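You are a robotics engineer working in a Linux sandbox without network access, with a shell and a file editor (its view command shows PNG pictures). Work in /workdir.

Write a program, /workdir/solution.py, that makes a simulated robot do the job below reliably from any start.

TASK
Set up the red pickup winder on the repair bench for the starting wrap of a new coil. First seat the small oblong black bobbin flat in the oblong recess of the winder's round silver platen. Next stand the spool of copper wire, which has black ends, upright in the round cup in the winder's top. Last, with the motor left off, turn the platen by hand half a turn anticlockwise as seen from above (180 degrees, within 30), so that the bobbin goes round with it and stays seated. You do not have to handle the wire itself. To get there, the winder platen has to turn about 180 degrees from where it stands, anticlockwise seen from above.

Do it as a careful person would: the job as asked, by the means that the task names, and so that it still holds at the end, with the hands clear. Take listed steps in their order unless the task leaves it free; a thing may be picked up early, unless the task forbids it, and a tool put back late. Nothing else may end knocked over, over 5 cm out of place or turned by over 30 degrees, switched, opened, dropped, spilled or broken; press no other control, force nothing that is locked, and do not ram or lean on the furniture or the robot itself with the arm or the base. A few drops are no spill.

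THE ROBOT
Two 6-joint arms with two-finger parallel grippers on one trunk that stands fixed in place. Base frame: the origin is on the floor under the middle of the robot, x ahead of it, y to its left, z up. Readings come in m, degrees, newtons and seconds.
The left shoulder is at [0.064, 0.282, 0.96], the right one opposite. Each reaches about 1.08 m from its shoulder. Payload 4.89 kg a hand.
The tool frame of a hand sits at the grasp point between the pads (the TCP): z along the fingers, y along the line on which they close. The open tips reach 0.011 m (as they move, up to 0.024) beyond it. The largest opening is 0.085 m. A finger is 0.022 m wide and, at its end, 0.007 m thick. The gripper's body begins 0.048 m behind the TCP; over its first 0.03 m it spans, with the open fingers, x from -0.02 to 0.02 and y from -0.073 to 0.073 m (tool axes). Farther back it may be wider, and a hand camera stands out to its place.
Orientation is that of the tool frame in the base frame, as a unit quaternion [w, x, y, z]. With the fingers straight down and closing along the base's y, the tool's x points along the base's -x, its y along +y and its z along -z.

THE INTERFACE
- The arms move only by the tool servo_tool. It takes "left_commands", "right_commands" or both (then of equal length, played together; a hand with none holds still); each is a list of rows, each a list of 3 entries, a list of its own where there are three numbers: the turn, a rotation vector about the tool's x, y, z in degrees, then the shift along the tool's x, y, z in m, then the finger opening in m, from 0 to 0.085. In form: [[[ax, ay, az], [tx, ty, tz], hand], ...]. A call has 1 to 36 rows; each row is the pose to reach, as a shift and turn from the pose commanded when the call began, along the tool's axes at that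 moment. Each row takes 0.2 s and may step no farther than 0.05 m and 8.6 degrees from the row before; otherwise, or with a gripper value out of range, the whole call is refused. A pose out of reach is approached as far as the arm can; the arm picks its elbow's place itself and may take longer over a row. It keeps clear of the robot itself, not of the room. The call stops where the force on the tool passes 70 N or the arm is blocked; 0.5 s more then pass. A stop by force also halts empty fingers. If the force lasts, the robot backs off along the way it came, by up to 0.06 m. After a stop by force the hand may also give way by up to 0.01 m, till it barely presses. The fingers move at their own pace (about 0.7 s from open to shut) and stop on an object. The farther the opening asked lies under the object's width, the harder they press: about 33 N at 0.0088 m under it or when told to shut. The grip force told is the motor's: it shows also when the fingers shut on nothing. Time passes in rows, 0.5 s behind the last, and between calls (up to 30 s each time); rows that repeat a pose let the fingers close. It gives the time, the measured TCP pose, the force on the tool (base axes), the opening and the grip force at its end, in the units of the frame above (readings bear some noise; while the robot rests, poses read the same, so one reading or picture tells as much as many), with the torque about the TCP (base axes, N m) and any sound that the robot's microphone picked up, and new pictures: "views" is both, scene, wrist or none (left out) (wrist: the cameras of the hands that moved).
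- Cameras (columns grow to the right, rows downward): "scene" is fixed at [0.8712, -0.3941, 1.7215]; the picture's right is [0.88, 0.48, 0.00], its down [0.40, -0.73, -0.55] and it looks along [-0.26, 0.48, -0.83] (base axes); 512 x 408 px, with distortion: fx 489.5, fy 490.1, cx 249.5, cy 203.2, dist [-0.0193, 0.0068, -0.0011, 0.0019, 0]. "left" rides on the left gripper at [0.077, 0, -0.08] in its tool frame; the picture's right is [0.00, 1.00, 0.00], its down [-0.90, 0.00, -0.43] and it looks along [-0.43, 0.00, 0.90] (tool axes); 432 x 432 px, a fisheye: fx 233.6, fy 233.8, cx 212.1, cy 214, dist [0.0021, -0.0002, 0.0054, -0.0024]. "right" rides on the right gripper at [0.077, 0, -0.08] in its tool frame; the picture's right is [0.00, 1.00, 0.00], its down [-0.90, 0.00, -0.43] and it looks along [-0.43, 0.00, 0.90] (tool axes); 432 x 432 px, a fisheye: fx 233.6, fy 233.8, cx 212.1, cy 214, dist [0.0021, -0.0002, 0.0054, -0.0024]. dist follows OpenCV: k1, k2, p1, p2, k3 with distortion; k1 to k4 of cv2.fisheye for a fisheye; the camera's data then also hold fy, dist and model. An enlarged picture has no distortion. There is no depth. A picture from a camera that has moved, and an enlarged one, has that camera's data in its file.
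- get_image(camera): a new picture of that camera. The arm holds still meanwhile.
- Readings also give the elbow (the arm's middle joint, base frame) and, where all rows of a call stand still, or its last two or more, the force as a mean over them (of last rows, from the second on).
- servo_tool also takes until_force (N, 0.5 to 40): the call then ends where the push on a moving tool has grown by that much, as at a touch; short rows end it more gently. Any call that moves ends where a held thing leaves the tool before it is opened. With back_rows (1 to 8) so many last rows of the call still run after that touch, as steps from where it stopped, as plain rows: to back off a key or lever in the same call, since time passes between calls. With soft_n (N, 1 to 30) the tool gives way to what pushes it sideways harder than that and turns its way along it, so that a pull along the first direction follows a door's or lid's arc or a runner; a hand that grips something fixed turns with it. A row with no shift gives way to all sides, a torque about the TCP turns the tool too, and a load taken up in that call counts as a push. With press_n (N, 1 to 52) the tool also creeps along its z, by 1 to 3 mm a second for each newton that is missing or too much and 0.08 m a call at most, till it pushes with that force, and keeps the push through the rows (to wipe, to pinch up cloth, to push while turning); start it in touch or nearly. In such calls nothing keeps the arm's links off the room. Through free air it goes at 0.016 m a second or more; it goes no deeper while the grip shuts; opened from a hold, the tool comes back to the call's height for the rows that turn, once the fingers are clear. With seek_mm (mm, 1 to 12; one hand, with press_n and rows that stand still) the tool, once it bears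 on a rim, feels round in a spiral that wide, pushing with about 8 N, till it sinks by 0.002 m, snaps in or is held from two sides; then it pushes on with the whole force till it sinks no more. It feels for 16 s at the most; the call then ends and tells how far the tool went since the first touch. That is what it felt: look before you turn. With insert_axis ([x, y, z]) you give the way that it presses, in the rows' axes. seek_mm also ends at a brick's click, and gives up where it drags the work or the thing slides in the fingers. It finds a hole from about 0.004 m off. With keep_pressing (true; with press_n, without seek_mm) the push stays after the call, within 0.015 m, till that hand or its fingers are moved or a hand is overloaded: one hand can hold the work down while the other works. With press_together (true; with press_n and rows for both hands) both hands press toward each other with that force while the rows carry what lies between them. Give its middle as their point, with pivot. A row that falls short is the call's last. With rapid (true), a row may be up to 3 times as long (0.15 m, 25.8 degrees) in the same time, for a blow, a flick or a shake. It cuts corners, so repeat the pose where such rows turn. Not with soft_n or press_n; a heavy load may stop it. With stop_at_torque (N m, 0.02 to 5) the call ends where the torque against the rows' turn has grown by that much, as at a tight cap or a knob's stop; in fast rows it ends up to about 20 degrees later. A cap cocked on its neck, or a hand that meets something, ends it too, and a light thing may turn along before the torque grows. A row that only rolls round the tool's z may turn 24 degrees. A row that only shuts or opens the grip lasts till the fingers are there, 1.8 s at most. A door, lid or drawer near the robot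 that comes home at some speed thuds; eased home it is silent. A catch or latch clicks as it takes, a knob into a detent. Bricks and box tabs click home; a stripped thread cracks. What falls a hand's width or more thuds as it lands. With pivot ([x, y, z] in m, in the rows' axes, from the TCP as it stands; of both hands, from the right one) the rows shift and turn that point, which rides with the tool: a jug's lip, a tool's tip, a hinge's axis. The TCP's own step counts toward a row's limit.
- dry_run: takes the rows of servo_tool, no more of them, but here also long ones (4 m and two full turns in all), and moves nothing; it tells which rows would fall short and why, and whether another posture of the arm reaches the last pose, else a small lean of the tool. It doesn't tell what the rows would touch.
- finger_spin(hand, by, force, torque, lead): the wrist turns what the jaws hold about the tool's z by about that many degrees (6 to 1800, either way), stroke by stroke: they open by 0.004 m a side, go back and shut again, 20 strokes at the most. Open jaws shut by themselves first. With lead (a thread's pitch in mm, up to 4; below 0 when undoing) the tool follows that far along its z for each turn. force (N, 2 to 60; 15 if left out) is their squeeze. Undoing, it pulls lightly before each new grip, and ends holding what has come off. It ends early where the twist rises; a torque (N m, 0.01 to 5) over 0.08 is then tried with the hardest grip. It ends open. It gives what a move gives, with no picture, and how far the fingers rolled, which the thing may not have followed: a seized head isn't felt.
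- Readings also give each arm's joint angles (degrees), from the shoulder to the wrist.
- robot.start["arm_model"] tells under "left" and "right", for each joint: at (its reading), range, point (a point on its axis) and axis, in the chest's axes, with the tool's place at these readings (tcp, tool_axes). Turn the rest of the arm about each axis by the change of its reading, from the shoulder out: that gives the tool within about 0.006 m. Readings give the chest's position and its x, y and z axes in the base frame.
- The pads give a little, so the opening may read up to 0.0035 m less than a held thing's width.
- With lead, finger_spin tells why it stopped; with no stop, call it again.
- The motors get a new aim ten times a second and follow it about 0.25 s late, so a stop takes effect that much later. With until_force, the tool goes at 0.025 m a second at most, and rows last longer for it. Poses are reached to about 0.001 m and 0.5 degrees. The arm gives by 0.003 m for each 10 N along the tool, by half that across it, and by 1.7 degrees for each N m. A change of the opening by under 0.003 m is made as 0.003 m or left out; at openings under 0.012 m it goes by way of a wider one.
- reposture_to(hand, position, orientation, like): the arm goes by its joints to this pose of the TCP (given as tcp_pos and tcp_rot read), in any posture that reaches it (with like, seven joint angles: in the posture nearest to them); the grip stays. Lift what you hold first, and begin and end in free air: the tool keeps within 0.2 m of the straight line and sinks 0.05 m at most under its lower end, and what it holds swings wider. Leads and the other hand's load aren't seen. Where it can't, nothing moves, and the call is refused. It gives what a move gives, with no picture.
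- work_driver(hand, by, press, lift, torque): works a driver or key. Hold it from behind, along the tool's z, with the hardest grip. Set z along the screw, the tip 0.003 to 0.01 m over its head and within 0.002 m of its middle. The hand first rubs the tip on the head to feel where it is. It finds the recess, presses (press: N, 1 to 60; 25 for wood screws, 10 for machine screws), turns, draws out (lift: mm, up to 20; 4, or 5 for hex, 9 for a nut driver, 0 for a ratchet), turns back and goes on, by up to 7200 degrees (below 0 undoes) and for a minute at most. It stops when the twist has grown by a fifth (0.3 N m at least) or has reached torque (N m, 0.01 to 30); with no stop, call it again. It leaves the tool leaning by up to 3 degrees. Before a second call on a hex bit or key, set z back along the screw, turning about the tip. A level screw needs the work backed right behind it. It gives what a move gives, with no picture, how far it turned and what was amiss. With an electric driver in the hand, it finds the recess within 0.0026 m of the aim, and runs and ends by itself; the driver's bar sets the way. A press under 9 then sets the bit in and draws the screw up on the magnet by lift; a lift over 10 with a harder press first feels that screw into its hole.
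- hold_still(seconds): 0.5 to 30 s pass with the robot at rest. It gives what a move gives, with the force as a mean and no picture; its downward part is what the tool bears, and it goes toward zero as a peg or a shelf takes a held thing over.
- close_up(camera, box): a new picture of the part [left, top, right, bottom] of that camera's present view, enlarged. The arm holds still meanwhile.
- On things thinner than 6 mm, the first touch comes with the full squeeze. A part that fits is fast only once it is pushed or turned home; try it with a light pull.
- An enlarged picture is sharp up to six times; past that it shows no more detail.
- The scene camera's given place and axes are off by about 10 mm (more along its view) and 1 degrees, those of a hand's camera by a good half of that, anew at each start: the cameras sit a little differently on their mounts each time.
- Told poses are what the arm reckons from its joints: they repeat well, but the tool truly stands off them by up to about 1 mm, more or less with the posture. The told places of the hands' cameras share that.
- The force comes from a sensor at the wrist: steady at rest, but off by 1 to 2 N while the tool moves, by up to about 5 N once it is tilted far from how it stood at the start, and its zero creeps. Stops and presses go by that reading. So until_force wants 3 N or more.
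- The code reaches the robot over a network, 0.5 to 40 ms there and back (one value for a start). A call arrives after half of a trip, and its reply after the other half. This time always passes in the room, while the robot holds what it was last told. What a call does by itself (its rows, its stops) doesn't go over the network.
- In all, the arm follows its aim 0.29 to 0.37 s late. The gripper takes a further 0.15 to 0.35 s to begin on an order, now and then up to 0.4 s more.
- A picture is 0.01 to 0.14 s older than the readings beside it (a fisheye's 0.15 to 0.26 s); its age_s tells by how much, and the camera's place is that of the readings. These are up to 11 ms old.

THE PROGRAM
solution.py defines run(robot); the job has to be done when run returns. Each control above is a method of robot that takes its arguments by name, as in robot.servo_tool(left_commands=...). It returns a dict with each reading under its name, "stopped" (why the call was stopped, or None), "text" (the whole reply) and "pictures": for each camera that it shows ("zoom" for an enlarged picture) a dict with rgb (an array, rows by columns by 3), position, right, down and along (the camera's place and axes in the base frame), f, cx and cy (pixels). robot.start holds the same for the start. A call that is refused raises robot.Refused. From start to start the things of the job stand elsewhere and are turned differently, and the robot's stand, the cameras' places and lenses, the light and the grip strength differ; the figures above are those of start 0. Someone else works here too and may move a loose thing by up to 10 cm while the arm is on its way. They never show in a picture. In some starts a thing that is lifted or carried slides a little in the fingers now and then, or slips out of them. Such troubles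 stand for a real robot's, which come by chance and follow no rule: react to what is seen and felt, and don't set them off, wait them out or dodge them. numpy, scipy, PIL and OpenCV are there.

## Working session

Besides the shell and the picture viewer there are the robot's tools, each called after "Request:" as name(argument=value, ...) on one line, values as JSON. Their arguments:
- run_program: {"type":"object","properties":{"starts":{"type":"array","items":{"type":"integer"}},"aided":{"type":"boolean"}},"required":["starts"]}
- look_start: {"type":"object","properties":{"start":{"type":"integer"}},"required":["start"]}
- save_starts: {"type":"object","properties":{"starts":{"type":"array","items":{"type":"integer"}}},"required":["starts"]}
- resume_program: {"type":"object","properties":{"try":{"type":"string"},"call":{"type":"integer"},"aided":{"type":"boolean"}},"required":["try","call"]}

Start 0 reads:
time_s: 0.0
left_tcp_pos: [0.6033, 0.301, 1.1107]
left_tcp_rot: [0.0, 0.0, 1.0, -0.001]
left_force: [0.0, 0.0, 0.0]
left_wrist_torque: [0.0, 0.0, 0.0]
left_opening: 0.0852
left_grasp_force: 0.0
left_joint angles: [-1.6, 6.6, 0.0, 87.7, 94.3, 89.9, -1.6]
left_elbow: [0.1092, 0.4139, 1.3819]
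right_tcp_pos: [0.5019, -0.2503, 1.1875]
right_tcp_rot: [0.001, 0.0, 1.0, 0.0]
right_force: [0.0, 0.0, 0.0]
right_wrist_torque: [0.0, 0.0, 0.0]
right_opening: 0.0852
right_grasp_force: 0.0
right_joint angles: [4.6, -4.8, 0.0, 88.1, 83.4, 90.0, 4.5]
right_elbow: [0.024, -0.4161, 1.383]
chest position: [-0.0001, 0.0001, 0.9601]
chest axes: [[1.0, -0.0002, 0.0], [0.0002, 1.0, 0.0], [0.0, 0.0, 1.0]]
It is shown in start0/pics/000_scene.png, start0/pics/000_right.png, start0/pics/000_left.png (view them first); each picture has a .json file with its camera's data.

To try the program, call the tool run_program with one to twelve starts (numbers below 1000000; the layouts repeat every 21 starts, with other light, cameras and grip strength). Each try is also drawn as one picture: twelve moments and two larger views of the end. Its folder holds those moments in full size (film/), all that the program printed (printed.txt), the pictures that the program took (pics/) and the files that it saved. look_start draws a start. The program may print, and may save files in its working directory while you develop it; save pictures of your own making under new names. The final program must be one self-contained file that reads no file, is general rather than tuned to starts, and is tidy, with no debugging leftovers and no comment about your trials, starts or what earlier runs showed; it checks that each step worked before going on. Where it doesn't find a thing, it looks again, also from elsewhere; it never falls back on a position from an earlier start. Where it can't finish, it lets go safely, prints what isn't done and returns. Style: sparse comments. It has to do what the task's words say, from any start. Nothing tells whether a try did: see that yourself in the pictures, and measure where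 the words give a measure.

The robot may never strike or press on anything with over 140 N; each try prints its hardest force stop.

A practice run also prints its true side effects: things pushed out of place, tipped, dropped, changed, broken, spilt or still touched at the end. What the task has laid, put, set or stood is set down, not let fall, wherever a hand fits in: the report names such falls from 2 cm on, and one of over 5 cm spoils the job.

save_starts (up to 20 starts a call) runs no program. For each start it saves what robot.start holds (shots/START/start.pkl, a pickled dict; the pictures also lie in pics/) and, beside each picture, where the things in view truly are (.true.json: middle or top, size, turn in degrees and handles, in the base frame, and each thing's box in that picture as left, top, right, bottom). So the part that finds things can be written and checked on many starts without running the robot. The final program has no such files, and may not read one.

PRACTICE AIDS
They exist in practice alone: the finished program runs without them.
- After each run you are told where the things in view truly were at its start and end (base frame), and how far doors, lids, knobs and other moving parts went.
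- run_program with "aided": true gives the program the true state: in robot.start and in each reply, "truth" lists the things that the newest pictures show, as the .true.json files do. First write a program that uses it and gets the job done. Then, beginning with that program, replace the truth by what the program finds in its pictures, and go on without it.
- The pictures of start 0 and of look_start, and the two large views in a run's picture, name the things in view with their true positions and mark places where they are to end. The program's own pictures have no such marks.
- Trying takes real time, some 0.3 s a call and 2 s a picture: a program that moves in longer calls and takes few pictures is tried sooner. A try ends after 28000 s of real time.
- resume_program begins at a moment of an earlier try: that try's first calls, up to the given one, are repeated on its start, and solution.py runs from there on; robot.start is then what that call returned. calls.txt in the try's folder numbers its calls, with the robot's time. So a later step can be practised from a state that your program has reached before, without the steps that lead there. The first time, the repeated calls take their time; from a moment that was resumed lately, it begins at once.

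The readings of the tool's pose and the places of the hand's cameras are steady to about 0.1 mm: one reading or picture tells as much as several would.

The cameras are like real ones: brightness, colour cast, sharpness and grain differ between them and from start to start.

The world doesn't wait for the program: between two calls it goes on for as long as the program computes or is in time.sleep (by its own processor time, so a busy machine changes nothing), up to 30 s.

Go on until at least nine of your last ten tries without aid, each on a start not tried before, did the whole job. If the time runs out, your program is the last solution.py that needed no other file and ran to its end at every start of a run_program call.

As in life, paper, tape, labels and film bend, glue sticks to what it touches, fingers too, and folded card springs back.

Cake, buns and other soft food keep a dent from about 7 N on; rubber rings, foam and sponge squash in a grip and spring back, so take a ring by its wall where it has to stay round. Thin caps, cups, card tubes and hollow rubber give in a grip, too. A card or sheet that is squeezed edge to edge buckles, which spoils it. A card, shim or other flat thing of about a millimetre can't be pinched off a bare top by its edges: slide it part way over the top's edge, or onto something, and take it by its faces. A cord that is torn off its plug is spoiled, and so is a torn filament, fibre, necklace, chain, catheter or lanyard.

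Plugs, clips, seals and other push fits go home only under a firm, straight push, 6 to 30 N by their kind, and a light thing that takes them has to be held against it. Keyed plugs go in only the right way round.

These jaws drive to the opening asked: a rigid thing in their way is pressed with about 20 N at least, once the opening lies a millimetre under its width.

```bash
cd /workdir; ls -laR . | head -50; cat start0/pics/*.json; nproc; free -g; python3 -c "import cv2, numpy, scipy; print(cv2.__version__, numpy.__version__, scipy.__version__)"
```

```text
.:
total 16
drwxr-xr-x  4 agent agent 4096 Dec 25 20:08 .
drwxr-xr-x 22 root  root  4096 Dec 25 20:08 ..
drwxr-xr-x  2 agent agent 4096 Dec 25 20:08 pics
drwxr-xr-x  3 agent agent 4096 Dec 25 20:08 start0

./pics:
total 8
drwxr-xr-x 2 agent agent 4096 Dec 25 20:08 .
drwxr-xr-x 4 agent agent 4096 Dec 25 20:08 ..

./start0:
total 12
drwxr-xr-x 3 agent agent 4096 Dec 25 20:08 .
drwxr-xr-x 4 agent agent 4096 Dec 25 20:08 ..
drwxr-xr-x 2 agent agent 4096 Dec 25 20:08 pics

./start0/pics:
total 876
drwxr-xr-x 2 agent agent   4096 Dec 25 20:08 .
drwxr-xr-x 3 agent agent   4096 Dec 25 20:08 ..
-rw-r--r-- 1 agent agent    273 Jan  1  1970 000_left.json
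-rw-r--r-- 1 agent agent 281384 Jan  1  1970 000_left.png
-rw-r--r-- 1 agent agent    273 Jan  1  1970 000_right.json
-rw-r--r-- 1 agent agent 272325 Jan  1  1970 000_right.png
-rw-r--r-- 1 agent agent    277 Jan  1  1970 000_scene.json
-rw-r--r-- 1 agent agent 316980 Jan  1  1970 000_scene.png
{"position": [0.5263, 0.3001, 1.1901], "right": [-0.0003, 1.0, -0.0012], "down": [0.9032, 0.0008, 0.4294], "along": [0.4294, -0.001, -0.9031], "f": 233.6, "cx": 212.1, "cy": 214.0, "fy": 233.8, "dist": [0.0021, -0.0002, 0.0054, -0.0024], "model": "fisheye", "age_s": 0.246}{"position": [0.4252, -0.2494, 1.2674], "right": [0.0001, 1.0, 0.0005], "down": [0.9019, -0.0004, 0.4319], "along": [0.4319, 0.0004, -0.9019], "f": 233.6, "cx": 212.1, "cy": 214.0, "fy": 233.8, "dist": [0.0021, -0.0002, 0.0054, -0.0024], "model": "fisheye", "age_s": 0.234}{"position": [0.8712, -0.3941, 1.7215], "right": [0.8783, 0.4782, 0.0], "down": [0.3989, -0.7327, -0.5513], "along": [-0.2636, 0.4842, -0.8343], "f": 489.5, "cx": 249.5, "cy": 203.2, "fy": 490.1, "dist": [-0.0193, 0.0068, -0.0011, 0.0019, 0], "model": "radial", "age_s": 0.018}2
               total        used        free      shared  buff/cache   available
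Mem:               3           0           3           0           0           3
Swap:              0           0           0
4.12.0 2.3.5 1.16.1
```

View /workdir/start0/pics/000_scene.png

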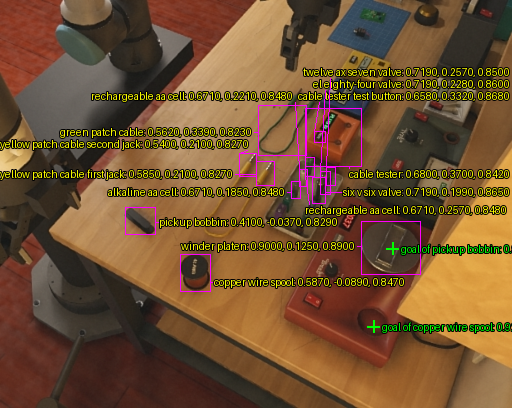

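View /workdir/start0/pics/000_right.png

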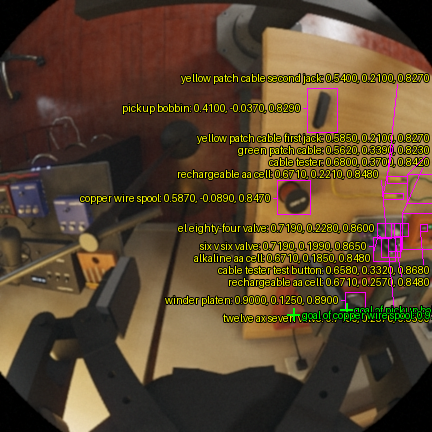

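View /workdir/start0/pics/000_left.png

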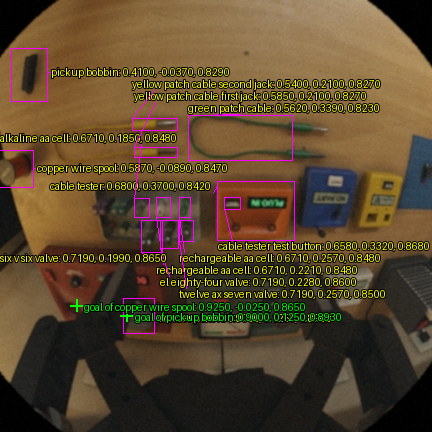

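Request:
save_starts(starts=[0,1,2,3,4,5,6,7,8,9,10,11,12,13,14,15,16,17,18,19])

```text
shots/0: start.pkl, pics/000_scene.true.json, pics/000_right.true.json, pics/000_left.true.json
shots/1: start.pkl, pics/000_scene.true.json, pics/000_right.true.json, pics/000_left.true.json
shots/2: start.pkl, pics/000_scene.true.json, pics/000_right.true.json, pics/000_left.true.json
shots/3: start.pkl, pics/000_scene.true.json, pics/000_right.true.json, pics/000_left.true.json
shots/4: start.pkl, pics/000_scene.true.json, pics/000_right.true.json, pics/000_left.true.json
shots/5: start.pkl, pics/000_scene.true.json, pics/000_right.true.json, pics/000_left.true.json
shots/6: start.pkl, pics/000_scene.true.json, pics/000_right.true.json, pics/000_left.true.json
shots/7: start.pkl, pics/000_scene.true.json, pics/000_right.true.json, pics/000_left.true.json
shots/8: start.pkl, pics/000_scene.true.json, pics/000_right.true.json, pics/000_left.true.json
shots/9: start.pkl, pics/000_scene.true.json, pics/000_right.true.json, pics/000_left.true.json
shots/10: start.pkl, pics/000_scene.true.json, pics/000_right.true.json, pics/000_left.true.json
shots/11: start.pkl, pics/000_scene.true.json, pics/000_right.true.json, pics/000_left.true.json
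shots/12: start.pkl, pics/000_scene.true.json, pics/000_right.true.json, pics/000_left.true.json
shots/13: start.pkl, pics/000_scene.true.json, pics/000_right.true.json, pics/000_left.true.json
shots/14: start.pkl, pics/000_scene.true.json, pics/000_right.true.json, pics/000_left.true.json
shots/15: start.pkl, pics/000_scene.true.json, pics/000_right.true.json, pics/000_left.true.json
shots/16: start.pkl, pics/000_scene.true.json, pics/000_right.true.json, pics/000_left.true.json
shots/17: start.pkl, pics/000_scene.true.json, pics/000_right.true.json, pics/000_left.true.json
shots/18: start.pkl, pics/000_scene.true.json, pics/000_right.true.json, pics/000_left.true.json
shots/19: start.pkl, pics/000_scene.true.json, pics/000_right.true.json, pics/000_left.true.json
```

Request:
save_starts(starts=[20,21,22,23,24,25,26,27,28,29,30,31,32,33,34,35,36,37,38,39])

```text
shots/20: start.pkl, pics/000_scene.true.json, pics/000_right.true.json, pics/000_left.true.json
shots/21: start.pkl, pics/000_scene.true.json, pics/000_right.true.json, pics/000_left.true.json
shots/22: start.pkl, pics/000_scene.true.json, pics/000_right.true.json, pics/000_left.true.json
shots/23: start.pkl, pics/000_scene.true.json, pics/000_right.true.json, pics/000_left.true.json
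shots/24: start.pkl, pics/000_scene.true.json, pics/000_right.true.json, pics/000_left.true.json
shots/25: start.pkl, pics/000_scene.true.json, pics/000_right.true.json, pics/000_left.true.json
shots/26: start.pkl, pics/000_scene.true.json, pics/000_right.true.json, pics/000_left.true.json
shots/27: start.pkl, pics/000_scene.true.json, pics/000_right.true.json, pics/000_left.true.json
shots/28: start.pkl, pics/000_scene.true.json, pics/000_right.true.json, pics/000_left.true.json
shots/29: start.pkl, pics/000_scene.true.json, pics/000_right.true.json, pics/000_left.true.json
shots/30: start.pkl, pics/000_scene.true.json, pics/000_right.true.json, pics/000_left.true.json
shots/31: start.pkl, pics/000_scene.true.json, pics/000_right.true.json, pics/000_left.true.json
shots/32: start.pkl, pics/000_scene.true.json, pics/000_right.true.json, pics/000_left.true.json
shots/33: start.pkl, pics/000_scene.true.json, pics/000_right.true.json, pics/000_left.true.json
shots/34: start.pkl, pics/000_scene.true.json, pics/000_right.true.json, pics/000_left.true.json
shots/35: start.pkl, pics/000_scene.true.json, pics/000_right.true.json, pics/000_left.true.json
shots/36: start.pkl, pics/000_scene.true.json, pics/000_right.true.json, pics/000_left.true.json
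shots/37: start.pkl, pics/000_scene.true.json, pics/000_right.true.json, pics/000_left.true.json
shots/38: start.pkl, pics/000_scene.true.json, pics/000_right.true.json, pics/000_left.true.json
shots/39: start.pkl, pics/000_scene.true.json, pics/000_right.true.json, pics/000_left.true.json
```

```bash
cd /workdir; ls -R shots/0; cat shots/0/pics/000_scene.true.json; echo; python3 -c "
import pickle
d=pickle.load(open('shots/0/start.pkl','rb'))
for k,v in d.items():
    if k=='pictures':
        for c,p in v.items():
            print(c,{a:(b.shape if hasattr(b,'shape') and a=='rgb' else b) for a,b in p.items()})
    else: print(k,':',v)
"
```

```text
shots/0:
pics
start.pkl

shots/0/pics:
000_left.json
000_left.png
000_left.true.json
000_right.json
000_right.png
000_right.true.json
000_scene.json
000_scene.png
000_scene.true.json
{"time_s": 0.0, "things": [{"name": "pickup bobbin", "centre": [0.41, -0.037, 0.829], "size": [0.08, 0.022, 0.018], "yaw": -11.0, "tilt": 0, "foot_top_z": [0.82, 0.838], "box": [125, 207, 155, 234]}, {"name": "winder platen recess", "top": [0.9, 0.125, 0.893], "size": [0.083, 0.025], "yaw": -90.0}, {"name": "copper wire spool", "centre": [0.587, -0.089, 0.847], "size": [0.054, 0.054, 0.054], "yaw": -65.0, "tilt": 0, "foot_top_z": [0.82, 0.874], "box": [180, 254, 210, 291]}, {"name": "winder spool cup", "top": [0.925, -0.025, 0.865], "size": [0.058, 0.058], "yaw": -90.0}, {"name": "winder platen", "centre": [0.9, 0.125, 0.89], "moves": "turns", "axis": [0.0, 0.0, 1.0], "pivot": [0.9, 0.125, 0.89], "now": -0.0, "shut_open": [0.0, 360.0], "box": [361, 221, 420, 274]}, {"name": "cable tester test button", "centre": [0.658, 0.332, 0.868], "handles": [[0.658, 0.332, 0.871]], "moves": "slides", "axis": [0.0, 0.0, -1.0], "now": -0.0, "shut_open": [0.0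, 0.002], "box": [314, 131, 325, 142]}, {"name": "rechargeable aa cell", "centre": [0.671, 0.257, 0.848], "size": [0.014, 0.014, 0.049], "yaw": -90.0, "tilt": 0, "foot_top_z": [0.824, 0.873], "box": [305, 157, 314, 176]}, {"name": "rechargeable aa cell", "centre": [0.671, 0.221, 0.848], "size": [0.014, 0.014, 0.049], "yaw": -90.0, "tilt": 0, "foot_top_z": [0.824, 0.873], "box": [299, 169, 307, 186]}, {"name": "cable tester", "centre": [0.68, 0.37, 0.842], "size": [0.12, 0.09, 0.045], "yaw": -90.0, "tilt": 0, "foot_top_z": [0.82, 0.865], "box": [305, 108, 361, 166]}, {"name": "el eighty-four valve", "centre": [0.719, 0.228, 0.86], "size": [0.021, 0.021, 0.072], "yaw": -90.0, "tilt": 0, "foot_top_z": [0.824, 0.896], "box": [320, 171, 330, 194]}, {"name": "green patch cable", "centre": [0.562, 0.339, 0.823], "corners": [[0.585, 0.425, 0.827], [0.54, 0.425, 0.827], [0.534, 0.275, 0.823], [0.582, 0.276, 0.823]], "top_z": 0.827, "box": [258, 105, 306, 155]}, {"name": "twelve ax seven valve", "centre": [0.719, 0.257, 0.85], "size": [0.021, 0.021, 0.052], "yaw": -90.0, "tilt": 0, "foot_top_z": [0.824, 0.876], "box": [326, 167, 335, 185]}, {"name": "six v six valve", "centre": [0.719, 0.199, 0.865], "size": [0.021, 0.021, 0.082], "yaw": -90.0, "tilt": 0, "foot_top_z": [0.824, 0.906], "box": [312, 177, 325, 203]}, {"name": "alkaline aa cell", "centre": [0.671, 0.185, 0.848], "size": [0.014, 0.014, 0.049], "yaw": -90.0, "tilt": 0, "foot_top_z": [0.824, 0.873], "box": [291, 181, 300, 198]}, {"name": "yellow patch cable first jack", "centre": [0.585, 0.21, 0.827], "size": [0.014, 0.014, 0.07], "yaw": -1.0, "tilt": 90, "foot_top_z": [0.82, 0.834], "box": [256, 161, 274, 185]}, {"name": "yellow patch cable second jack", "centre": [0.54, 0.21, 0.827], "size": [0.014, 0.014, 0.07], "yaw":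 -1.0, "tilt": 90, "foot_top_z": [0.82, 0.834], "box": [239, 153, 256, 176]}]}
stopped : None
text : time_s: 0.0
left_tcp_pos: [0.6033, 0.301, 1.1107]
left_tcp_rot: [0.0, 0.0, 1.0, -0.001]
left_force: [0.0, 0.0, 0.0]
left_wrist_torque: [0.0, 0.0, 0.0]
left_opening: 0.0852
left_grasp_force: 0.0
left_joint angles: [-1.6, 6.6, 0.0, 87.7, 94.3, 89.9, -1.6]
left_elbow: [0.1092, 0.4139, 1.3819]
right_tcp_pos: [0.5019, -0.2503, 1.1875]
right_tcp_rot: [0.001, 0.0, 1.0, 0.0]
right_force: [0.0, 0.0, 0.0]
right_wrist_torque: [0.0, 0.0, 0.0]
right_opening: 0.0852
right_grasp_force: 0.0
right_joint angles: [4.6, -4.8, 0.0, 88.1, 83.4, 90.0, 4.5]
right_elbow: [0.024, -0.4161, 1.383]
chest position: [-0.0001, 0.0001, 0.9601]
chest axes: [[1.0, -0.0002, 0.0], [0.0002, 1.0, 0.0], [0.0, 0.0, 1.0]]
time_s : 0.0
left_tcp_pos : [0.6033, 0.301, 1.1107]
left_tcp_rot : [0.0, 0.0, 1.0, -0.001]
left_force : [0.0, 0.0, 0.0]
left_wrist_torque : [0.0, 0.0, 0.0]
left_opening : 0.0852
left_grasp_force : 0.0
left_joint angles : [-1.6, 6.6, 0.0, 87.7, 94.3, 89.9, -1.6]
left_elbow : [0.1092, 0.4139, 1.3819]
right_tcp_pos : [0.5019, -0.2503, 1.1875]
right_tcp_rot : [0.001, 0.0, 1.0, 0.0]
right_force : [0.0, 0.0, 0.0]
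right_wrist_torque : [0.0, 0.0, 0.0]
right_opening : 0.0852
right_grasp_force : 0.0
right_joint angles : [4.6, -4.8, 0.0, 88.1, 83.4, 90.0, 4.5]
right_elbow : [0.024, -0.4161, 1.383]
chest position : [-0.0001, 0.0001, 0.9601]
chest axes : [[1.0, -0.0002, 0.0], [0.0002, 1.0, 0.0], [0.0, 0.0, 1.0]]
scene {'position': array([ 0.8712, -0.3941,  1.7215]), 'right': array([0.8783, 0.4782, 0.    ]), 'down': array([ 0.3989, -0.7327, -0.5513]), 'along': array([-0.2636,  0.4842, -0.8343]), 'f': 489.5, 'cx': 249.5, 'cy': 203.2, 'fy': 490.1, 'dist': array([-0.0193,  0.0068, -0.0011,  0.0019,  0.    ]), 'model': 'radial', 'age_s': 0.018, 'rgb': (408, 512, 3)}
right {'position': array([ 0.4252, -0.2494,  1.2674]), 'right': array([1.e-04, 1.e+00, 5.e-04]), 'down': array([ 9.019e-01, -4.000e-04,  4.319e-01]), 'along': array([ 4.319e-01,  4.000e-04, -9.019e-01]), 'f': 233.6, 'cx': 212.1, 'cy': 214.0, 'fy': 233.8, 'dist': array([ 0.0021, -0.0002,  0.0054, -0.0024]), 'model': 'fisheye', 'age_s': 0.234, 'rgb': (432, 432, 3)}
left {'position': array([0.5263, 0.3001, 1.1901]), 'right': array([-3.0e-04,  1.0e+00, -1.2e-03]), 'down': array([9.032e-01, 8.000e-04, 4.294e-01]), 'along': array([ 0.4294, -0.001 , -0.9031]), 'f': 233.6, 'cx': 212.1, 'cy': 214.0, 'fy': 233.8, 'dist': array([ 0.0021, -0.0002,  0.0054, -0.0024]), 'model': 'fisheye', 'age_s': 0.246, 'rgb': (432, 432, 3)}
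arm_model : {'left': {'at': [-1.64, 6.57, 0.0, 87.74, 94.29, 89.94, -1.6], 'range': [[-170.0, 170.0], [-95.0, 112.0], [0.0, 0.0], [2.0, 164.0], [-66.0, 273.0], [-170.0, 170.0], [-175.0, 175.0]], 'point': [[0.06, 0.42, 0.0], [0.064, 0.2821, 0.0], [0.064, 0.2821, 0.0], [0.1088, 0.4144, 0.4222], [0.4996, 0.4256, 0.3927], [0.5032, 0.2986, 0.3927], [0.6031, 0.3014, 0.2926]], 'axis': [[0.0, 0.0, -1.0], [-0.0286, 0.9996, 0.0], [0.0, 0.0, 0.0], [-0.0286, 0.9996, 0.0], [0.0286, -0.9996, 0.0], [0.9996, 0.0286, -0.0005], [0.0005, 0.001, 1.0]], 'slides': [False, False, False, False, False, False, False], 'tcp': [0.603, 0.3013, 0.1506], 'tool_axes': [[-1.0, -0.0006, 0.0005], [-0.0006, 1.0, -0.001], [-0.0005, -0.001, -1.0]]}, 'right': {'at': [4.55, -4.84, 0.0, 88.13, 83.4, 89.96, 4.55], 'range': [[-170.0, 170.0], [-95.0, 112.0], [0.0, 0.0], [2.0, 164.0], [-66.0, 273.0], [-170.0, 170.0], [-175.0, 175.0]], 'point': [[0.06, -0.42, 0.0], [0.0491, -0.2824, 0.0], [0.0491, -0.2824, 0.0], [0.0237, -0.4159, 0.4235], [0.4118, -0.385, 0.4693], [0.4017, -0.2584, 0.4693], [0.5016, -0.2504, 0.3695]], 'axis': [[0.0, 0.0, 1.0], [-0.0794, 0.9968, 0.0], [0.0, 0.0, 0.0], [-0.0794, 0.9968, 0.0], [0.0794, -0.9968, 0.0], [-0.9968, -0.0794, -0.0021], [0.002, 0.0009, -1.0]], 'slides': [False, False, False, False, False, False, False], 'tcp': [0.5019, -0.2502, 0.2275], 'tool_axes': [[-1.0, -0.0001, -0.002], [-0.0001, 1.0, 0.0009], [0.002, 0.0009, -1.0]]}}
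```

```bash
cd /workdir; cat > lib0.py <<'E'
import pickle, json, numpy as np, cv2
def load(s):
    return pickle.load(open(f'shots/{s}/start.pkl','rb'))
def truth(s):
    T={}
    for c in ('left','right','scene'):
        for t in json.load(open(f'shots/{s}/pics/000_{c}.true.json'))['things']:
            T[t['name']]=t
    return T
E
python3 -c "
from lib0 import *
for s in range(40):
    d=load(s);T=truth(s)
    g=lambda n,k: T[n][k] if n in T else None
    print(s,'bob',g('pickup bobbin','centre'),g('pickup bobbin','yaw'),g('pickup bobbin','size'),'rec',g('winder platen recess','top'),g('winder platen recess','yaw'),g('winder platen recess','size'),'sp',g('copper wire spool','centre'),g('copper wire spool','size'),g('copper wire spool','tilt'),'cup',g('winder spool cup','top'),g('winder spool cup','yaw'),g('winder spool cup','size'))
for s in range(40):
    d=load(s)
    print(s,d['left_tcp_pos'],d['left_tcp_rot'],d['right_tcp_pos'],d['right_tcp_rot'],d['pictures']['scene']['position'],d['pictures']['scene']['along'],d['pictures']['scene']['f'],d['chest position'])
"
python3 -c "
from lib0 import *
for k in range(2):
    ims=[]
    for s in range(k*12,k*12+12):
        im=load(s)['pictures']['scene']['rgb'][:,:,::-1].copy()
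        cv2.putText(im,str(s),(5,25),0,0.9,(0,255,255),2)
        ims.append(im)
    cv2.imwrite(f'pics/m{k}.png',np.vstack([np.hstack(ims[i:i+4]) for i in range(0,12,4)]))
"
```

```text
0 bob [0.41, -0.037, 0.829] -11.0 [0.08, 0.022, 0.018] rec [0.9, 0.125, 0.893] -90.0 [0.083, 0.025] sp [0.587, -0.089, 0.847] [0.054, 0.054, 0.054] 0 cup [0.925, -0.025, 0.865] -90.0 [0.058, 0.058]
1 bob [0.495, 0.109, 0.829] -105.0 [0.08, 0.022, 0.018] rec [0.95, 0.075, 0.893] -90.0 [0.083, 0.025] sp [0.711, -0.103, 0.847] [0.054, 0.054, 0.054] 0 cup [0.975, -0.075, 0.865] -90.0 [0.058, 0.058]
2 bob [0.433, 0.155, 0.829] -172.0 [0.08, 0.022, 0.018] rec [0.9, 0.025, 0.893] -90.0 [0.083, 0.025] sp [0.288, -0.194, 0.847] [0.054, 0.054, 0.054] 0 cup [0.925, -0.125, 0.865] -90.0 [0.058, 0.058]
3 bob [0.328, -0.094, 0.829] 45.0 [0.08, 0.022, 0.018] rec [0.85, 0.075, 0.893] -90.0 [0.083, 0.025] sp [0.617, -0.073, 0.847] [0.054, 0.054, 0.054] 0 cup [0.875, -0.075, 0.865] -90.0 [0.058, 0.058]
4 bob [0.349, 0.094, 0.829] 115.0 [0.08, 0.022, 0.018] rec [0.9, 0.075, 0.893] -90.0 [0.083, 0.025] sp [0.712, -0.046, 0.847] [0.054, 0.054, 0.054] 0 cup [0.925, -0.075, 0.865] -90.0 [0.058, 0.058]
5 bob [0.371, 0.27, 0.829] -162.0 [0.08, 0.022, 0.018] rec [0.9, 0.125, 0.893] -90.0 [0.083, 0.025] sp [0.448, -0.06, 0.847] [0.054, 0.054, 0.054] 0 cup [0.925, -0.025, 0.865] -90.0 [0.058, 0.058]
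6 bob [0.579, -0.061, 0.829] 108.0 [0.08, 0.022, 0.018] rec [0.85, 0.075, 0.893] -90.0 [0.083, 0.025] sp [0.504, -0.158, 0.847] [0.054, 0.054, 0.054] 0 cup [0.875, -0.075, 0.865] -90.0 [0.058, 0.058]
7 bob [0.384, 0.186, 0.829] -91.0 [0.08, 0.022, 0.018] rec [0.9, 0.075, 0.893] -90.0 [0.083, 0.025] sp [0.41, 0.006, 0.847] [0.054, 0.054, 0.054] 0 cup [0.925, -0.075, 0.865] -90.0 [0.058, 0.058]
8 bob [0.412, 0.146, 0.829] 108.0 [0.08, 0.022, 0.018] rec [0.9, 0.025, 0.893] -90.0 [0.083, 0.025] sp [0.351, -0.198, 0.847] [0.054, 0.054, 0.054] 0 cup [0.925, -0.125, 0.865] -90.0 [0.058, 0.058]
9 bob [0.321, -0.115, 0.829] -67.0 [0.08, 0.022, 0.018] rec [0.85, 0.025, 0.893] -90.0 [0.083, 0.025] sp [0.422, 0.051, 0.847] [0.054, 0.054, 0.054] 0 cup [0.875, -0.125, 0.865] -90.0 [0.058, 0.058]
10 bob [0.393, 0.261, 0.829] 160.0 [0.08, 0.022, 0.018] rec [0.85, 0.075, 0.893] -90.0 [0.083, 0.025] sp [0.226, 0.039, 0.847] [0.054, 0.054, 0.054] 0 cup [0.875, -0.075, 0.865] -90.0 [0.058, 0.058]
11 bob [0.312, 0.158, 0.829] 141.0 [0.08, 0.022, 0.018] rec [0.85, 0.075, 0.893] -90.0 [0.083, 0.025] sp [0.356, -0.116, 0.847] [0.054, 0.054, 0.054] 0 cup [0.875, -0.075, 0.865] -90.0 [0.058, 0.058]
12 bob [0.466, -0.134, 0.829] 136.0 [0.08, 0.022, 0.018] rec [0.9, 0.075, 0.893] -90.0 [0.083, 0.025] sp [0.469, -0.016, 0.847] [0.054, 0.054, 0.054] 0 cup [0.925, -0.075, 0.865] -90.0 [0.058, 0.058]
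13 bob [0.387, 0.223, 0.829] 42.0 [0.08, 0.022, 0.018] rec [0.95, 0.125, 0.893] -90.0 [0.083, 0.025] sp [0.381, -0.109, 0.847] [0.054, 0.054, 0.054] 0 cup [0.975, -0.025, 0.865] -90.0 [0.058, 0.058]
14 bob [0.365, 0.025, 0.829] -159.0 [0.08, 0.022, 0.018] rec [0.9, 0.075, 0.893] -90.0 [0.083, 0.025] sp [0.525, -0.097, 0.847] [0.054, 0.054, 0.054] 0 cup [0.925, -0.075, 0.865] -90.0 [0.058, 0.058]
15 bob [0.375, -0.091, 0.829] 35.0 [0.08, 0.022, 0.018] rec [0.9, 0.125, 0.893] -90.0 [0.083, 0.025] sp [0.489, 0.019, 0.847] [0.054, 0.054, 0.054] 0 cup [0.925, -0.025, 0.865] -90.0 [0.058, 0.058]
16 bob [0.435, 0.257, 0.829] 166.0 [0.08, 0.022, 0.018] rec [0.85, 0.025, 0.893] -90.0 [0.083, 0.025] sp [0.339, -0.123, 0.847] [0.054, 0.054, 0.054] 0 cup [0.875, -0.125, 0.865] -90.0 [0.058, 0.058]
17 bob [0.384, 0.253, 0.829] -138.0 [0.08, 0.022, 0.018] rec [0.9, 0.075, 0.893] -90.0 [0.083, 0.025] sp [0.578, -0.152, 0.847] [0.054, 0.054, 0.054] 0 cup [0.925, -0.075, 0.865] -90.0 [0.058, 0.058]
18 bob [0.478, -0.006, 0.829] -146.0 [0.08, 0.022, 0.018] rec [0.9, 0.125, 0.893] -90.0 [0.083, 0.025] sp [0.339, 0.091, 0.847] [0.054, 0.054, 0.054] 0 cup [0.925, -0.025, 0.865] -90.0 [0.058, 0.058]
19 bob [0.413, -0.213, 0.829] 171.0 [0.08, 0.022, 0.018] rec [0.85, 0.025, 0.893] -90.0 [0.083, 0.025] sp [0.344, -0.005, 0.847] [0.054, 0.054, 0.054] 0 cup [0.875, -0.125, 0.865] -90.0 [0.058, 0.058]
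20 bob [0.445, 0.229, 0.829] 174.0 [0.08, 0.022, 0.018] rec [0.95, 0.075, 0.893] -90.0 [0.083, 0.025] sp [0.33, -0.153, 0.847] [0.054, 0.054, 0.054] 0 cup [0.975, -0.075, 0.865] -90.0 [0.058, 0.058]
21 bob [0.41, -0.037, 0.829] -11.0 [0.08, 0.022, 0.018] rec [0.9, 0.125, 0.893] -90.0 [0.083, 0.025] sp [0.587, -0.089, 0.847] [0.054, 0.054, 0.054] 0 cup [0.925, -0.025, 0.865] -90.0 [0.058, 0.058]
22 bob [0.495, 0.109, 0.829] -105.0 [0.08, 0.022, 0.018] rec [0.95, 0.075, 0.893] -90.0 [0.083, 0.025] sp [0.711, -0.103, 0.847] [0.054, 0.054, 0.054] 0 cup [0.975, -0.075, 0.865] -90.0 [0.058, 0.058]
23 bob [0.433, 0.155, 0.829] -172.0 [0.08, 0.022, 0.018] rec [0.9, 0.025, 0.893] -90.0 [0.083, 0.025] sp [0.288, -0.194, 0.847] [0.054, 0.054, 0.054] 0 cup [0.925, -0.125, 0.865] -90.0 [0.058, 0.058]
24 bob [0.328, -0.094, 0.829] 45.0 [0.08, 0.022, 0.018] rec [0.85, 0.075, 0.893] -90.0 [0.083, 0.025] sp [0.617, -0.073, 0.847] [0.054, 0.054, 0.054] 0 cup [0.875, -0.075, 0.865] -90.0 [0.058, 0.058]
25 bob [0.349, 0.094, 0.829] 115.0 [0.08, 0.022, 0.018] rec [0.9, 0.075, 0.893] -90.0 [0.083, 0.025] sp [0.712, -0.046, 0.847] [0.054, 0.054, 0.054] 0 cup [0.925, -0.075, 0.865] -90.0 [0.058, 0.058]
26 bob [0.371, 0.27, 0.829] -162.0 [0.08, 0.022, 0.018] rec [0.9, 0.125, 0.893] -90.0 [0.083, 0.025] sp [0.448, -0.06, 0.847] [0.054, 0.054, 0.054] 0 cup [0.925, -0.025, 0.865] -90.0 [0.058, 0.058]
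27 bob [0.579, -0.061, 0.829] 108.0 [0.08, 0.022, 0.018] rec [0.85, 0.075, 0.893] -90.0 [0.083, 0.025] sp [0.504, -0.158, 0.847] [0.054, 0.054, 0.054] 0 cup [0.875, -0.075, 0.865] -90.0 [0.058, 0.058]
28 bob [0.384, 0.186, 0.829] -91.0 [0.08, 0.022, 0.018] rec [0.9, 0.075, 0.893] -90.0 [0.083, 0.025] sp [0.41, 0.006, 0.847] [0.054, 0.054, 0.054] 0 cup [0.925, -0.075, 0.865] -90.0 [0.058, 0.058]
29 bob [0.412, 0.146, 0.829] 108.0 [0.08, 0.022, 0.018] rec [0.9, 0.025, 0.893] -90.0 [0.083, 0.025] sp [0.351, -0.198, 0.847] [0.054, 0.054, 0.054] 0 cup [0.925, -0.125, 0.865] -90.0 [0.058, 0.058]
30 bob [0.321, -0.115, 0.829] -67.0 [0.08, 0.022, 0.018] rec [0.85, 0.025, 0.893] -90.0 [0.083, 0.025] sp [0.422, 0.051, 0.847] [0.054, 0.054, 0.054] 0 cup [0.875, -0.125, 0.865] -90.0 [0.058, 0.058]
31 bob [0.393, 0.261, 0.829] 160.0 [0.08, 0.022, 0.018] rec [0.85, 0.075, 0.893] -90.0 [0.083, 0.025] sp [0.226, 0.039, 0.847] [0.054, 0.054, 0.054] 0 cup [0.875, -0.075, 0.865] -90.0 [0.058, 0.058]
32 bob [0.312, 0.158, 0.829] 141.0 [0.08, 0.022, 0.018] rec [0.85, 0.075, 0.893] -90.0 [0.083, 0.025] sp [0.356, -0.116, 0.847] [0.054, 0.054, 0.054] 0 cup [0.875, -0.075, 0.865] -90.0 [0.058, 0.058]
33 bob [0.466, -0.134, 0.829] 136.0 [0.08, 0.022, 0.018] rec [0.9, 0.075, 0.893] -90.0 [0.083, 0.025] sp [0.469, -0.016, 0.847] [0.054, 0.054, 0.054] 0 cup [0.925, -0.075, 0.865] -90.0 [0.058, 0.058]
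34 bob [0.387, 0.223, 0.829] 42.0 [0.08, 0.022, 0.018] rec [0.95, 0.125, 0.893] -90.0 [0.083, 0.025] sp [0.381, -0.109, 0.847] [0.054, 0.054, 0.054] 0 cup [0.975, -0.025, 0.865] -90.0 [0.058, 0.058]
35 bob [0.365, 0.025, 0.829] -159.0 [0.08, 0.022, 0.018] rec [0.9, 0.075, 0.893] -90.0 [0.083, 0.025] sp [0.525, -0.097, 0.847] [0.054, 0.054, 0.054] 0 cup [0.925, -0.075, 0.865] -90.0 [0.058, 0.058]
36 bob [0.375, -0.091, 0.829] 35.0 [0.08, 0.022, 0.018] rec [0.9, 0.125, 0.893] -90.0 [0.083, 0.025] sp [0.489, 0.019, 0.847] [0.054, 0.054, 0.054] 0 cup [0.925, -0.025, 0.865] -90.0 [0.058, 0.058]
37 bob [0.435, 0.257, 0.829] 166.0 [0.08, 0.022, 0.018] rec [0.85, 0.025, 0.893] -90.0 [0.083, 0.025] sp [0.339, -0.123, 0.847] [0.054, 0.054, 0.054] 0 cup [0.875, -0.125, 0.865] -90.0 [0.058, 0.058]
38 bob [0.384, 0.253, 0.829] -138.0 [0.08, 0.022, 0.018] rec [0.9, 0.075, 0.893] -90.0 [0.083, 0.025] sp [0.578, -0.152, 0.847] [0.054, 0.054, 0.054] 0 cup [0.925, -0.075, 0.865] -90.0 [0.058, 0.058]
39 bob [0.478, -0.006, 0.829] -146.0 [0.08, 0.022, 0.018] rec [0.9, 0.125, 0.893] -90.0 [0.083, 0.025] sp [0.339, 0.091, 0.847] [0.054, 0.054, 0.054] 0 cup [0.925, -0.025, 0.865] -90.0 [0.058, 0.058]
0 [0.6033, 0.301, 1.1107] [0.0, 0.0, 1.0, -0.001] [0.5019, -0.2503, 1.1875] [0.001, 0.0, 1.0, 0.0] [ 0.8712 -0.3941  1.7215] [-0.2636  0.4842 -0.8343] 489.5 [-0.0001, 0.0001, 0.9601]
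1 [0.6027, 0.2683, 1.1484] [-0.001, 0.0, 1.0, -0.001] [0.5557, -0.2681, 1.1272] [0.0, 0.0, 1.0, 0.0] [0.9186 0.4548 1.6942] [-0.2347 -0.5677 -0.7891] 524.9 [0.0001, -0.0001, 0.9601]
2 [0.6392, 0.3172, 1.1318] [0.0, 0.0, 1.0, 0.0] [0.51, -0.2325, 1.1365] [0.0, 0.0, 1.0, 0.0] [ 0.6913 -0.5457  1.7576] [-0.0777  0.5745 -0.8148] 489.1 [0.0, -0.0001, 0.9598]
3 [0.5688, 0.2651, 1.1041] [0.0, 0.0, 1.0, 0.0] [0.5922, -0.2783, 1.1202] [0.0, 0.0, 1.0, 0.0] [ 0.3367 -0.9667  1.7937] [ 0.216   0.7567 -0.617 ] 542.6 [0.0, -0.0, 0.9602]
4 [0.4894, 0.2719, 1.211] [0.001, 0.0, 1.0, -0.001] [0.4533, -0.1404, 1.208] [0.0, 0.0, 1.0, 0.0] [0.64   0.8636 1.4745] [-0.1161 -0.865  -0.4881] 434.3 [0.0001, 0.0001, 0.9601]
5 [0.5455, 0.2921, 1.1301] [0.0, 0.0, 1.0, 0.0] [0.4635, -0.1026, 1.166] [0.001, 0.0, 1.0, 0.0] [ 0.881  -0.4342  1.675 ] [-0.3261  0.5334 -0.7805] 423.9 [0.0001, -0.0001, 0.9598]
6 [0.5409, 0.1468, 1.1586] [0.0, 0.0, 1.0, 0.0] [0.5076, -0.2359, 1.197] [0.0, 0.0, 1.0, 0.001] [0.8354 0.6582 1.8981] [-0.1848 -0.6218 -0.761 ] 542.6 [-0.0, 0.0001, 0.96]
7 [0.4726, 0.3011, 1.1983] [-0.001, 0.001, 1.0, -0.002] [0.5433, -0.1375, 1.156] [0.0, 0.0, 1.0, 0.0] [0.8584 0.786  1.515 ] [-0.317  -0.7772 -0.5435] 438.6 [0.0001, 0.0001, 0.96]
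8 [0.5282, 0.188, 1.178] [0.001, -0.001, 1.0, 0.0] [0.5891, -0.2956, 1.1743] [0.001, 0.001, 1.0, 0.0] [0.8262 0.647  1.508 ] [-0.313  -0.7549 -0.5763] 394.0 [-0.0, 0.0002, 0.9598]
9 [0.4553, 0.1326, 1.1831] [0.0, 0.0, 1.0, 0.0] [0.5527, -0.2602, 1.1441] [0.0, 0.0, 1.0, 0.0] [0.4406 0.6413 1.5678] [ 0.0617 -0.7715 -0.6332] 407.4 [-0.0002, -0.0001, 0.9601]
10 [0.5459, 0.3675, 1.1443] [0.001, -0.001, 1.0, 0.0] [0.4658, -0.0889, 1.2056] [0.0, 0.0, 1.0, 0.0] [0.7472 0.7212 1.745 ] [-0.2385 -0.6592 -0.7131] 461.1 [0.0, -0.0001, 0.96]
11 [0.5127, 0.2264, 1.1777] [-0.001, 0.0, 1.0, 0.0] [0.4501, -0.1486, 1.204] [0.0, 0.0, 1.0, 0.0] [0.6978 1.0895 1.6779] [-0.1809 -0.8329 -0.523 ] 542.6 [-0.0, -0.0001, 0.96]
12 [0.5159, 0.2177, 1.2031] [0.0, 0.002, 1.0, 0.0] [0.5153, -0.2173, 1.1315] [-0.001, 0.001, 1.0, 0.0] [ 0.7607 -0.6002  1.6023] [-0.1821  0.7164 -0.6736] 452.1 [-0.0001, 0.0001, 0.96]
13 [0.4991, 0.255, 1.1423] [0.0, 0.0, 1.0, 0.0] [0.4584, -0.1221, 1.2051] [0.001, 0.0, 1.0, 0.0] [ 0.2734 -0.666   1.5098] [ 0.2715  0.7886 -0.5518] 395.4 [-0.0001, -0.0001, 0.9599]
14 [0.5193, 0.2105, 1.124] [0.0, 0.001, 1.0, 0.0] [0.4953, -0.2632, 1.1529] [0.001, 0.0, 1.0, 0.0] [0.6719 0.6966 1.5283] [-0.0189 -0.8084 -0.5884] 542.6 [-0.0, -0.0001, 0.9601]
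15 [0.5521, 0.3085, 1.1802] [0.0, 0.0, 1.0, 0.0] [0.5282, -0.1875, 1.1777] [0.0, 0.0, 1.0, 0.0] [ 0.9256 -0.3075  1.7438] [-0.3175  0.4137 -0.8533] 437.3 [-0.0002, 0.0, 0.9598]
16 [0.4437, 0.1685, 1.2124] [0.0, -0.001, 1.0, 0.0] [0.5371, -0.1606, 1.1518] [0.0, 0.0, 1.0, 0.0] [0.1308 0.7629 1.4949] [ 0.3913 -0.7454 -0.5396] 516.3 [-0.0, 0.0, 0.96]
17 [0.5813, 0.2135, 1.1539] [0.001, 0.0, 1.0, -0.001] [0.4451, -0.1644, 1.2123] [0.001, 0.0, 1.0, 0.0] [ 0.4328 -0.9468  1.7749] [ 0.1632  0.7704 -0.6163] 542.6 [-0.0002, -0.0001, 0.9597]
18 [0.6064, 0.3453, 1.131] [0.001, 0.0, 1.0, 0.0] [0.5168, -0.2172, 1.1419] [0.0, 0.0, 1.0, 0.0] [0.5287 0.8278 1.5223] [-0.0076 -0.8362 -0.5484] 403.5 [-0.0001, -0.0, 0.9601]
19 [0.4641, 0.1008, 1.1726] [0.001, 0.0, 1.0, 0.0] [0.5187, -0.3283, 1.192] [-0.001, 0.0, 1.0, 0.0] [0.7774 0.4854 1.5954] [-0.194  -0.7029 -0.6843] 497.4 [0.0, 0.0002, 0.96]
20 [0.4848, 0.2819, 1.1918] [0.0, 0.0, 1.0, 0.0] [0.5148, -0.2215, 1.103] [0.0, 0.0, 1.0, 0.0] [0.3865 0.8126 1.5312] [ 0.147  -0.799  -0.5832] 411.0 [0.0001, 0.0001, 0.9601]
21 [0.5137, 0.2249, 1.1167] [0.0, 0.0, 1.0, -0.001] [0.4511, -0.1449, 1.2065] [0.002, -0.002, 1.0, 0.0] [ 0.8212 -0.4443  1.7036] [-0.2494  0.5199 -0.817 ] 421.8 [-0.0002, 0.0001, 0.9598]
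22 [0.4965, 0.259, 1.1226] [-0.001, 0.001, 1.0, 0.0] [0.6033, -0.314, 1.1255] [0.0, 0.0, 1.0, 0.0] [ 0.9071 -0.5251  1.6602] [-0.2424  0.612  -0.7528] 510.6 [-0.0002, -0.0001, 0.9599]
23 [0.5258, 0.194, 1.1784] [0.0, 0.0, 1.0, 0.0] [0.5913, -0.2284, 1.116] [0.0, 0.0, 1.0, 0.0] [0.7937 0.4329 1.7949] [-0.2202 -0.534  -0.8163] 458.1 [-0.0002, 0.0001, 0.9603]
24 [0.5358, 0.1645, 1.1463] [0.0, 0.0, 1.0, 0.0] [0.5407, -0.2837, 1.108] [0.0, 0.0, 1.0, 0.0] [0.5964 0.6092 1.5892] [ 0.0387 -0.7337 -0.6784] 542.6 [-0.0, -0.0001, 0.9598]
25 [0.5226, 0.2022, 1.1115] [0.0, 0.0, 1.0, 0.0] [0.503, -0.2465, 1.1613] [-0.001, 0.0, 1.0, 0.0] [ 0.9594 -0.621   2.033 ] [-0.2801  0.4904 -0.8253] 542.6 [-0.0001, 0.0001, 0.9601]
26 [0.5905, 0.4232, 1.1411] [0.0, -0.001, 1.0, 0.001] [0.5354, -0.1657, 1.1481] [0.0, 0.0, 1.0, 0.0] [ 0.9314 -0.298   1.7357] [-0.3223  0.4423 -0.837 ] 416.8 [0.0, 0.0002, 0.9599]
27 [0.52, 0.2089, 1.173] [0.0, 0.0, 1.0, 0.0] [0.5253, -0.1966, 1.1552] [0.0, 0.0, 1.0, 0.0] [0.8626 0.4234 1.6647] [-0.2727 -0.5486 -0.7903] 512.6 [-0.0001, -0.0, 0.96]
28 [0.5023, 0.2491, 1.1836] [0.0, 0.001, 1.0, 0.0] [0.5957, -0.2259, 1.1519] [0.001, 0.0, 1.0, 0.0] [0.7821 0.7483 1.465 ] [-0.2674 -0.7958 -0.5434] 398.0 [0.0001, -0.0, 0.96]
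29 [0.5989, 0.2705, 1.1514] [0.001, 0.001, 1.0, -0.001] [0.6278, -0.2726, 1.1124] [-0.001, 0.0, 1.0, -0.001] [ 0.8674 -0.4832  1.7265] [-0.333   0.4623 -0.8218] 401.4 [-0.0, -0.0, 0.96]
30 [0.5337, 0.1738, 1.1644] [0.001, 0.0, 1.0, 0.0] [0.6242, -0.338, 1.109] [0.0, 0.0, 1.0, 0.0] [0.718  0.6575 1.458 ] [-0.2149 -0.8047 -0.5535] 426.9 [-0.0001, -0.0002, 0.9599]
31 [0.5964, 0.2966, 1.1401] [0.0, 0.0, 1.0, 0.0] [0.5436, -0.1356, 1.1049] [0.0, 0.0, 1.0, 0.001] [0.7948 1.1741 1.6518] [-0.2336 -0.8275 -0.5106] 542.6 [-0.0001, 0.0001, 0.96]
32 [0.5975, 0.2706, 1.1543] [0.0, 0.0, 1.0, 0.0] [0.5231, -0.2018, 1.1843] [0.0, 0.0, 1.0, 0.0] [ 0.53   -0.6746  1.5883] [-0.0438  0.764  -0.6437] 384.4 [0.0, -0.0001, 0.9599]
33 [0.5362, 0.1645, 1.1039] [0.0, 0.0, 1.0, 0.0] [0.497, -0.258, 1.1781] [-0.001, 0.0, 1.0, 0.0] [ 0.6676 -0.6648  1.5912] [-0.1008  0.7393 -0.6658] 422.6 [-0.0001, -0.0001, 0.96]
34 [0.4704, 0.3046, 1.1457] [0.0, 0.0, 1.0, 0.0] [0.5405, -0.1494, 1.1668] [0.0, 0.0, 1.0, 0.0] [0.7521 0.8533 1.5006] [-0.198  -0.8317 -0.5187] 400.7 [-0.0001, 0.0001, 0.96]
35 [0.5335, 0.171, 1.1479] [0.0, 0.0, 1.0, 0.0] [0.4979, -0.2581, 1.1308] [0.0, 0.002, 1.0, 0.001] [ 0.8334 -0.5608  1.6835] [-0.1935  0.6254 -0.7559] 542.6 [-0.0, 0.0001, 0.96]
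36 [0.5266, 0.1909, 1.1931] [0.0, 0.0, 1.0, 0.0] [0.5075, -0.2384, 1.1895] [0.0, 0.0, 1.0, 0.0] [ 0.6511 -0.674   1.609 ] [-0.126   0.7537 -0.645 ] 399.8 [-0.0, 0.0, 0.9601]
37 [0.583, 0.2179, 1.1383] [0.0, 0.0, 1.0, 0.0] [0.4513, -0.1461, 1.2119] [0.0, 0.0, 1.0, 0.0] [ 0.8926 -0.8099  1.8659] [-0.3126  0.6197 -0.7199] 542.6 [-0.0001, 0.0001, 0.9601]
38 [0.5221, 0.2035, 1.2012] [0.0, 0.0, 1.0, 0.0] [0.5297, -0.1821, 1.1792] [0.0, -0.001, 1.0, 0.0] [0.639  0.6369 1.7023] [-0.1279 -0.6342 -0.7625] 382.5 [0.0001, 0.0003, 0.9601]
39 [0.5762, 0.3495, 1.1222] [0.0, 0.001, 1.0, 0.0] [0.5996, -0.2405, 1.1115] [0.0, 0.0, 1.0, 0.0] [ 0.868  -0.4035  1.7303] [-0.2828  0.4923 -0.8232] 440.7 [-0.0, -0.0001, 0.9599]
```

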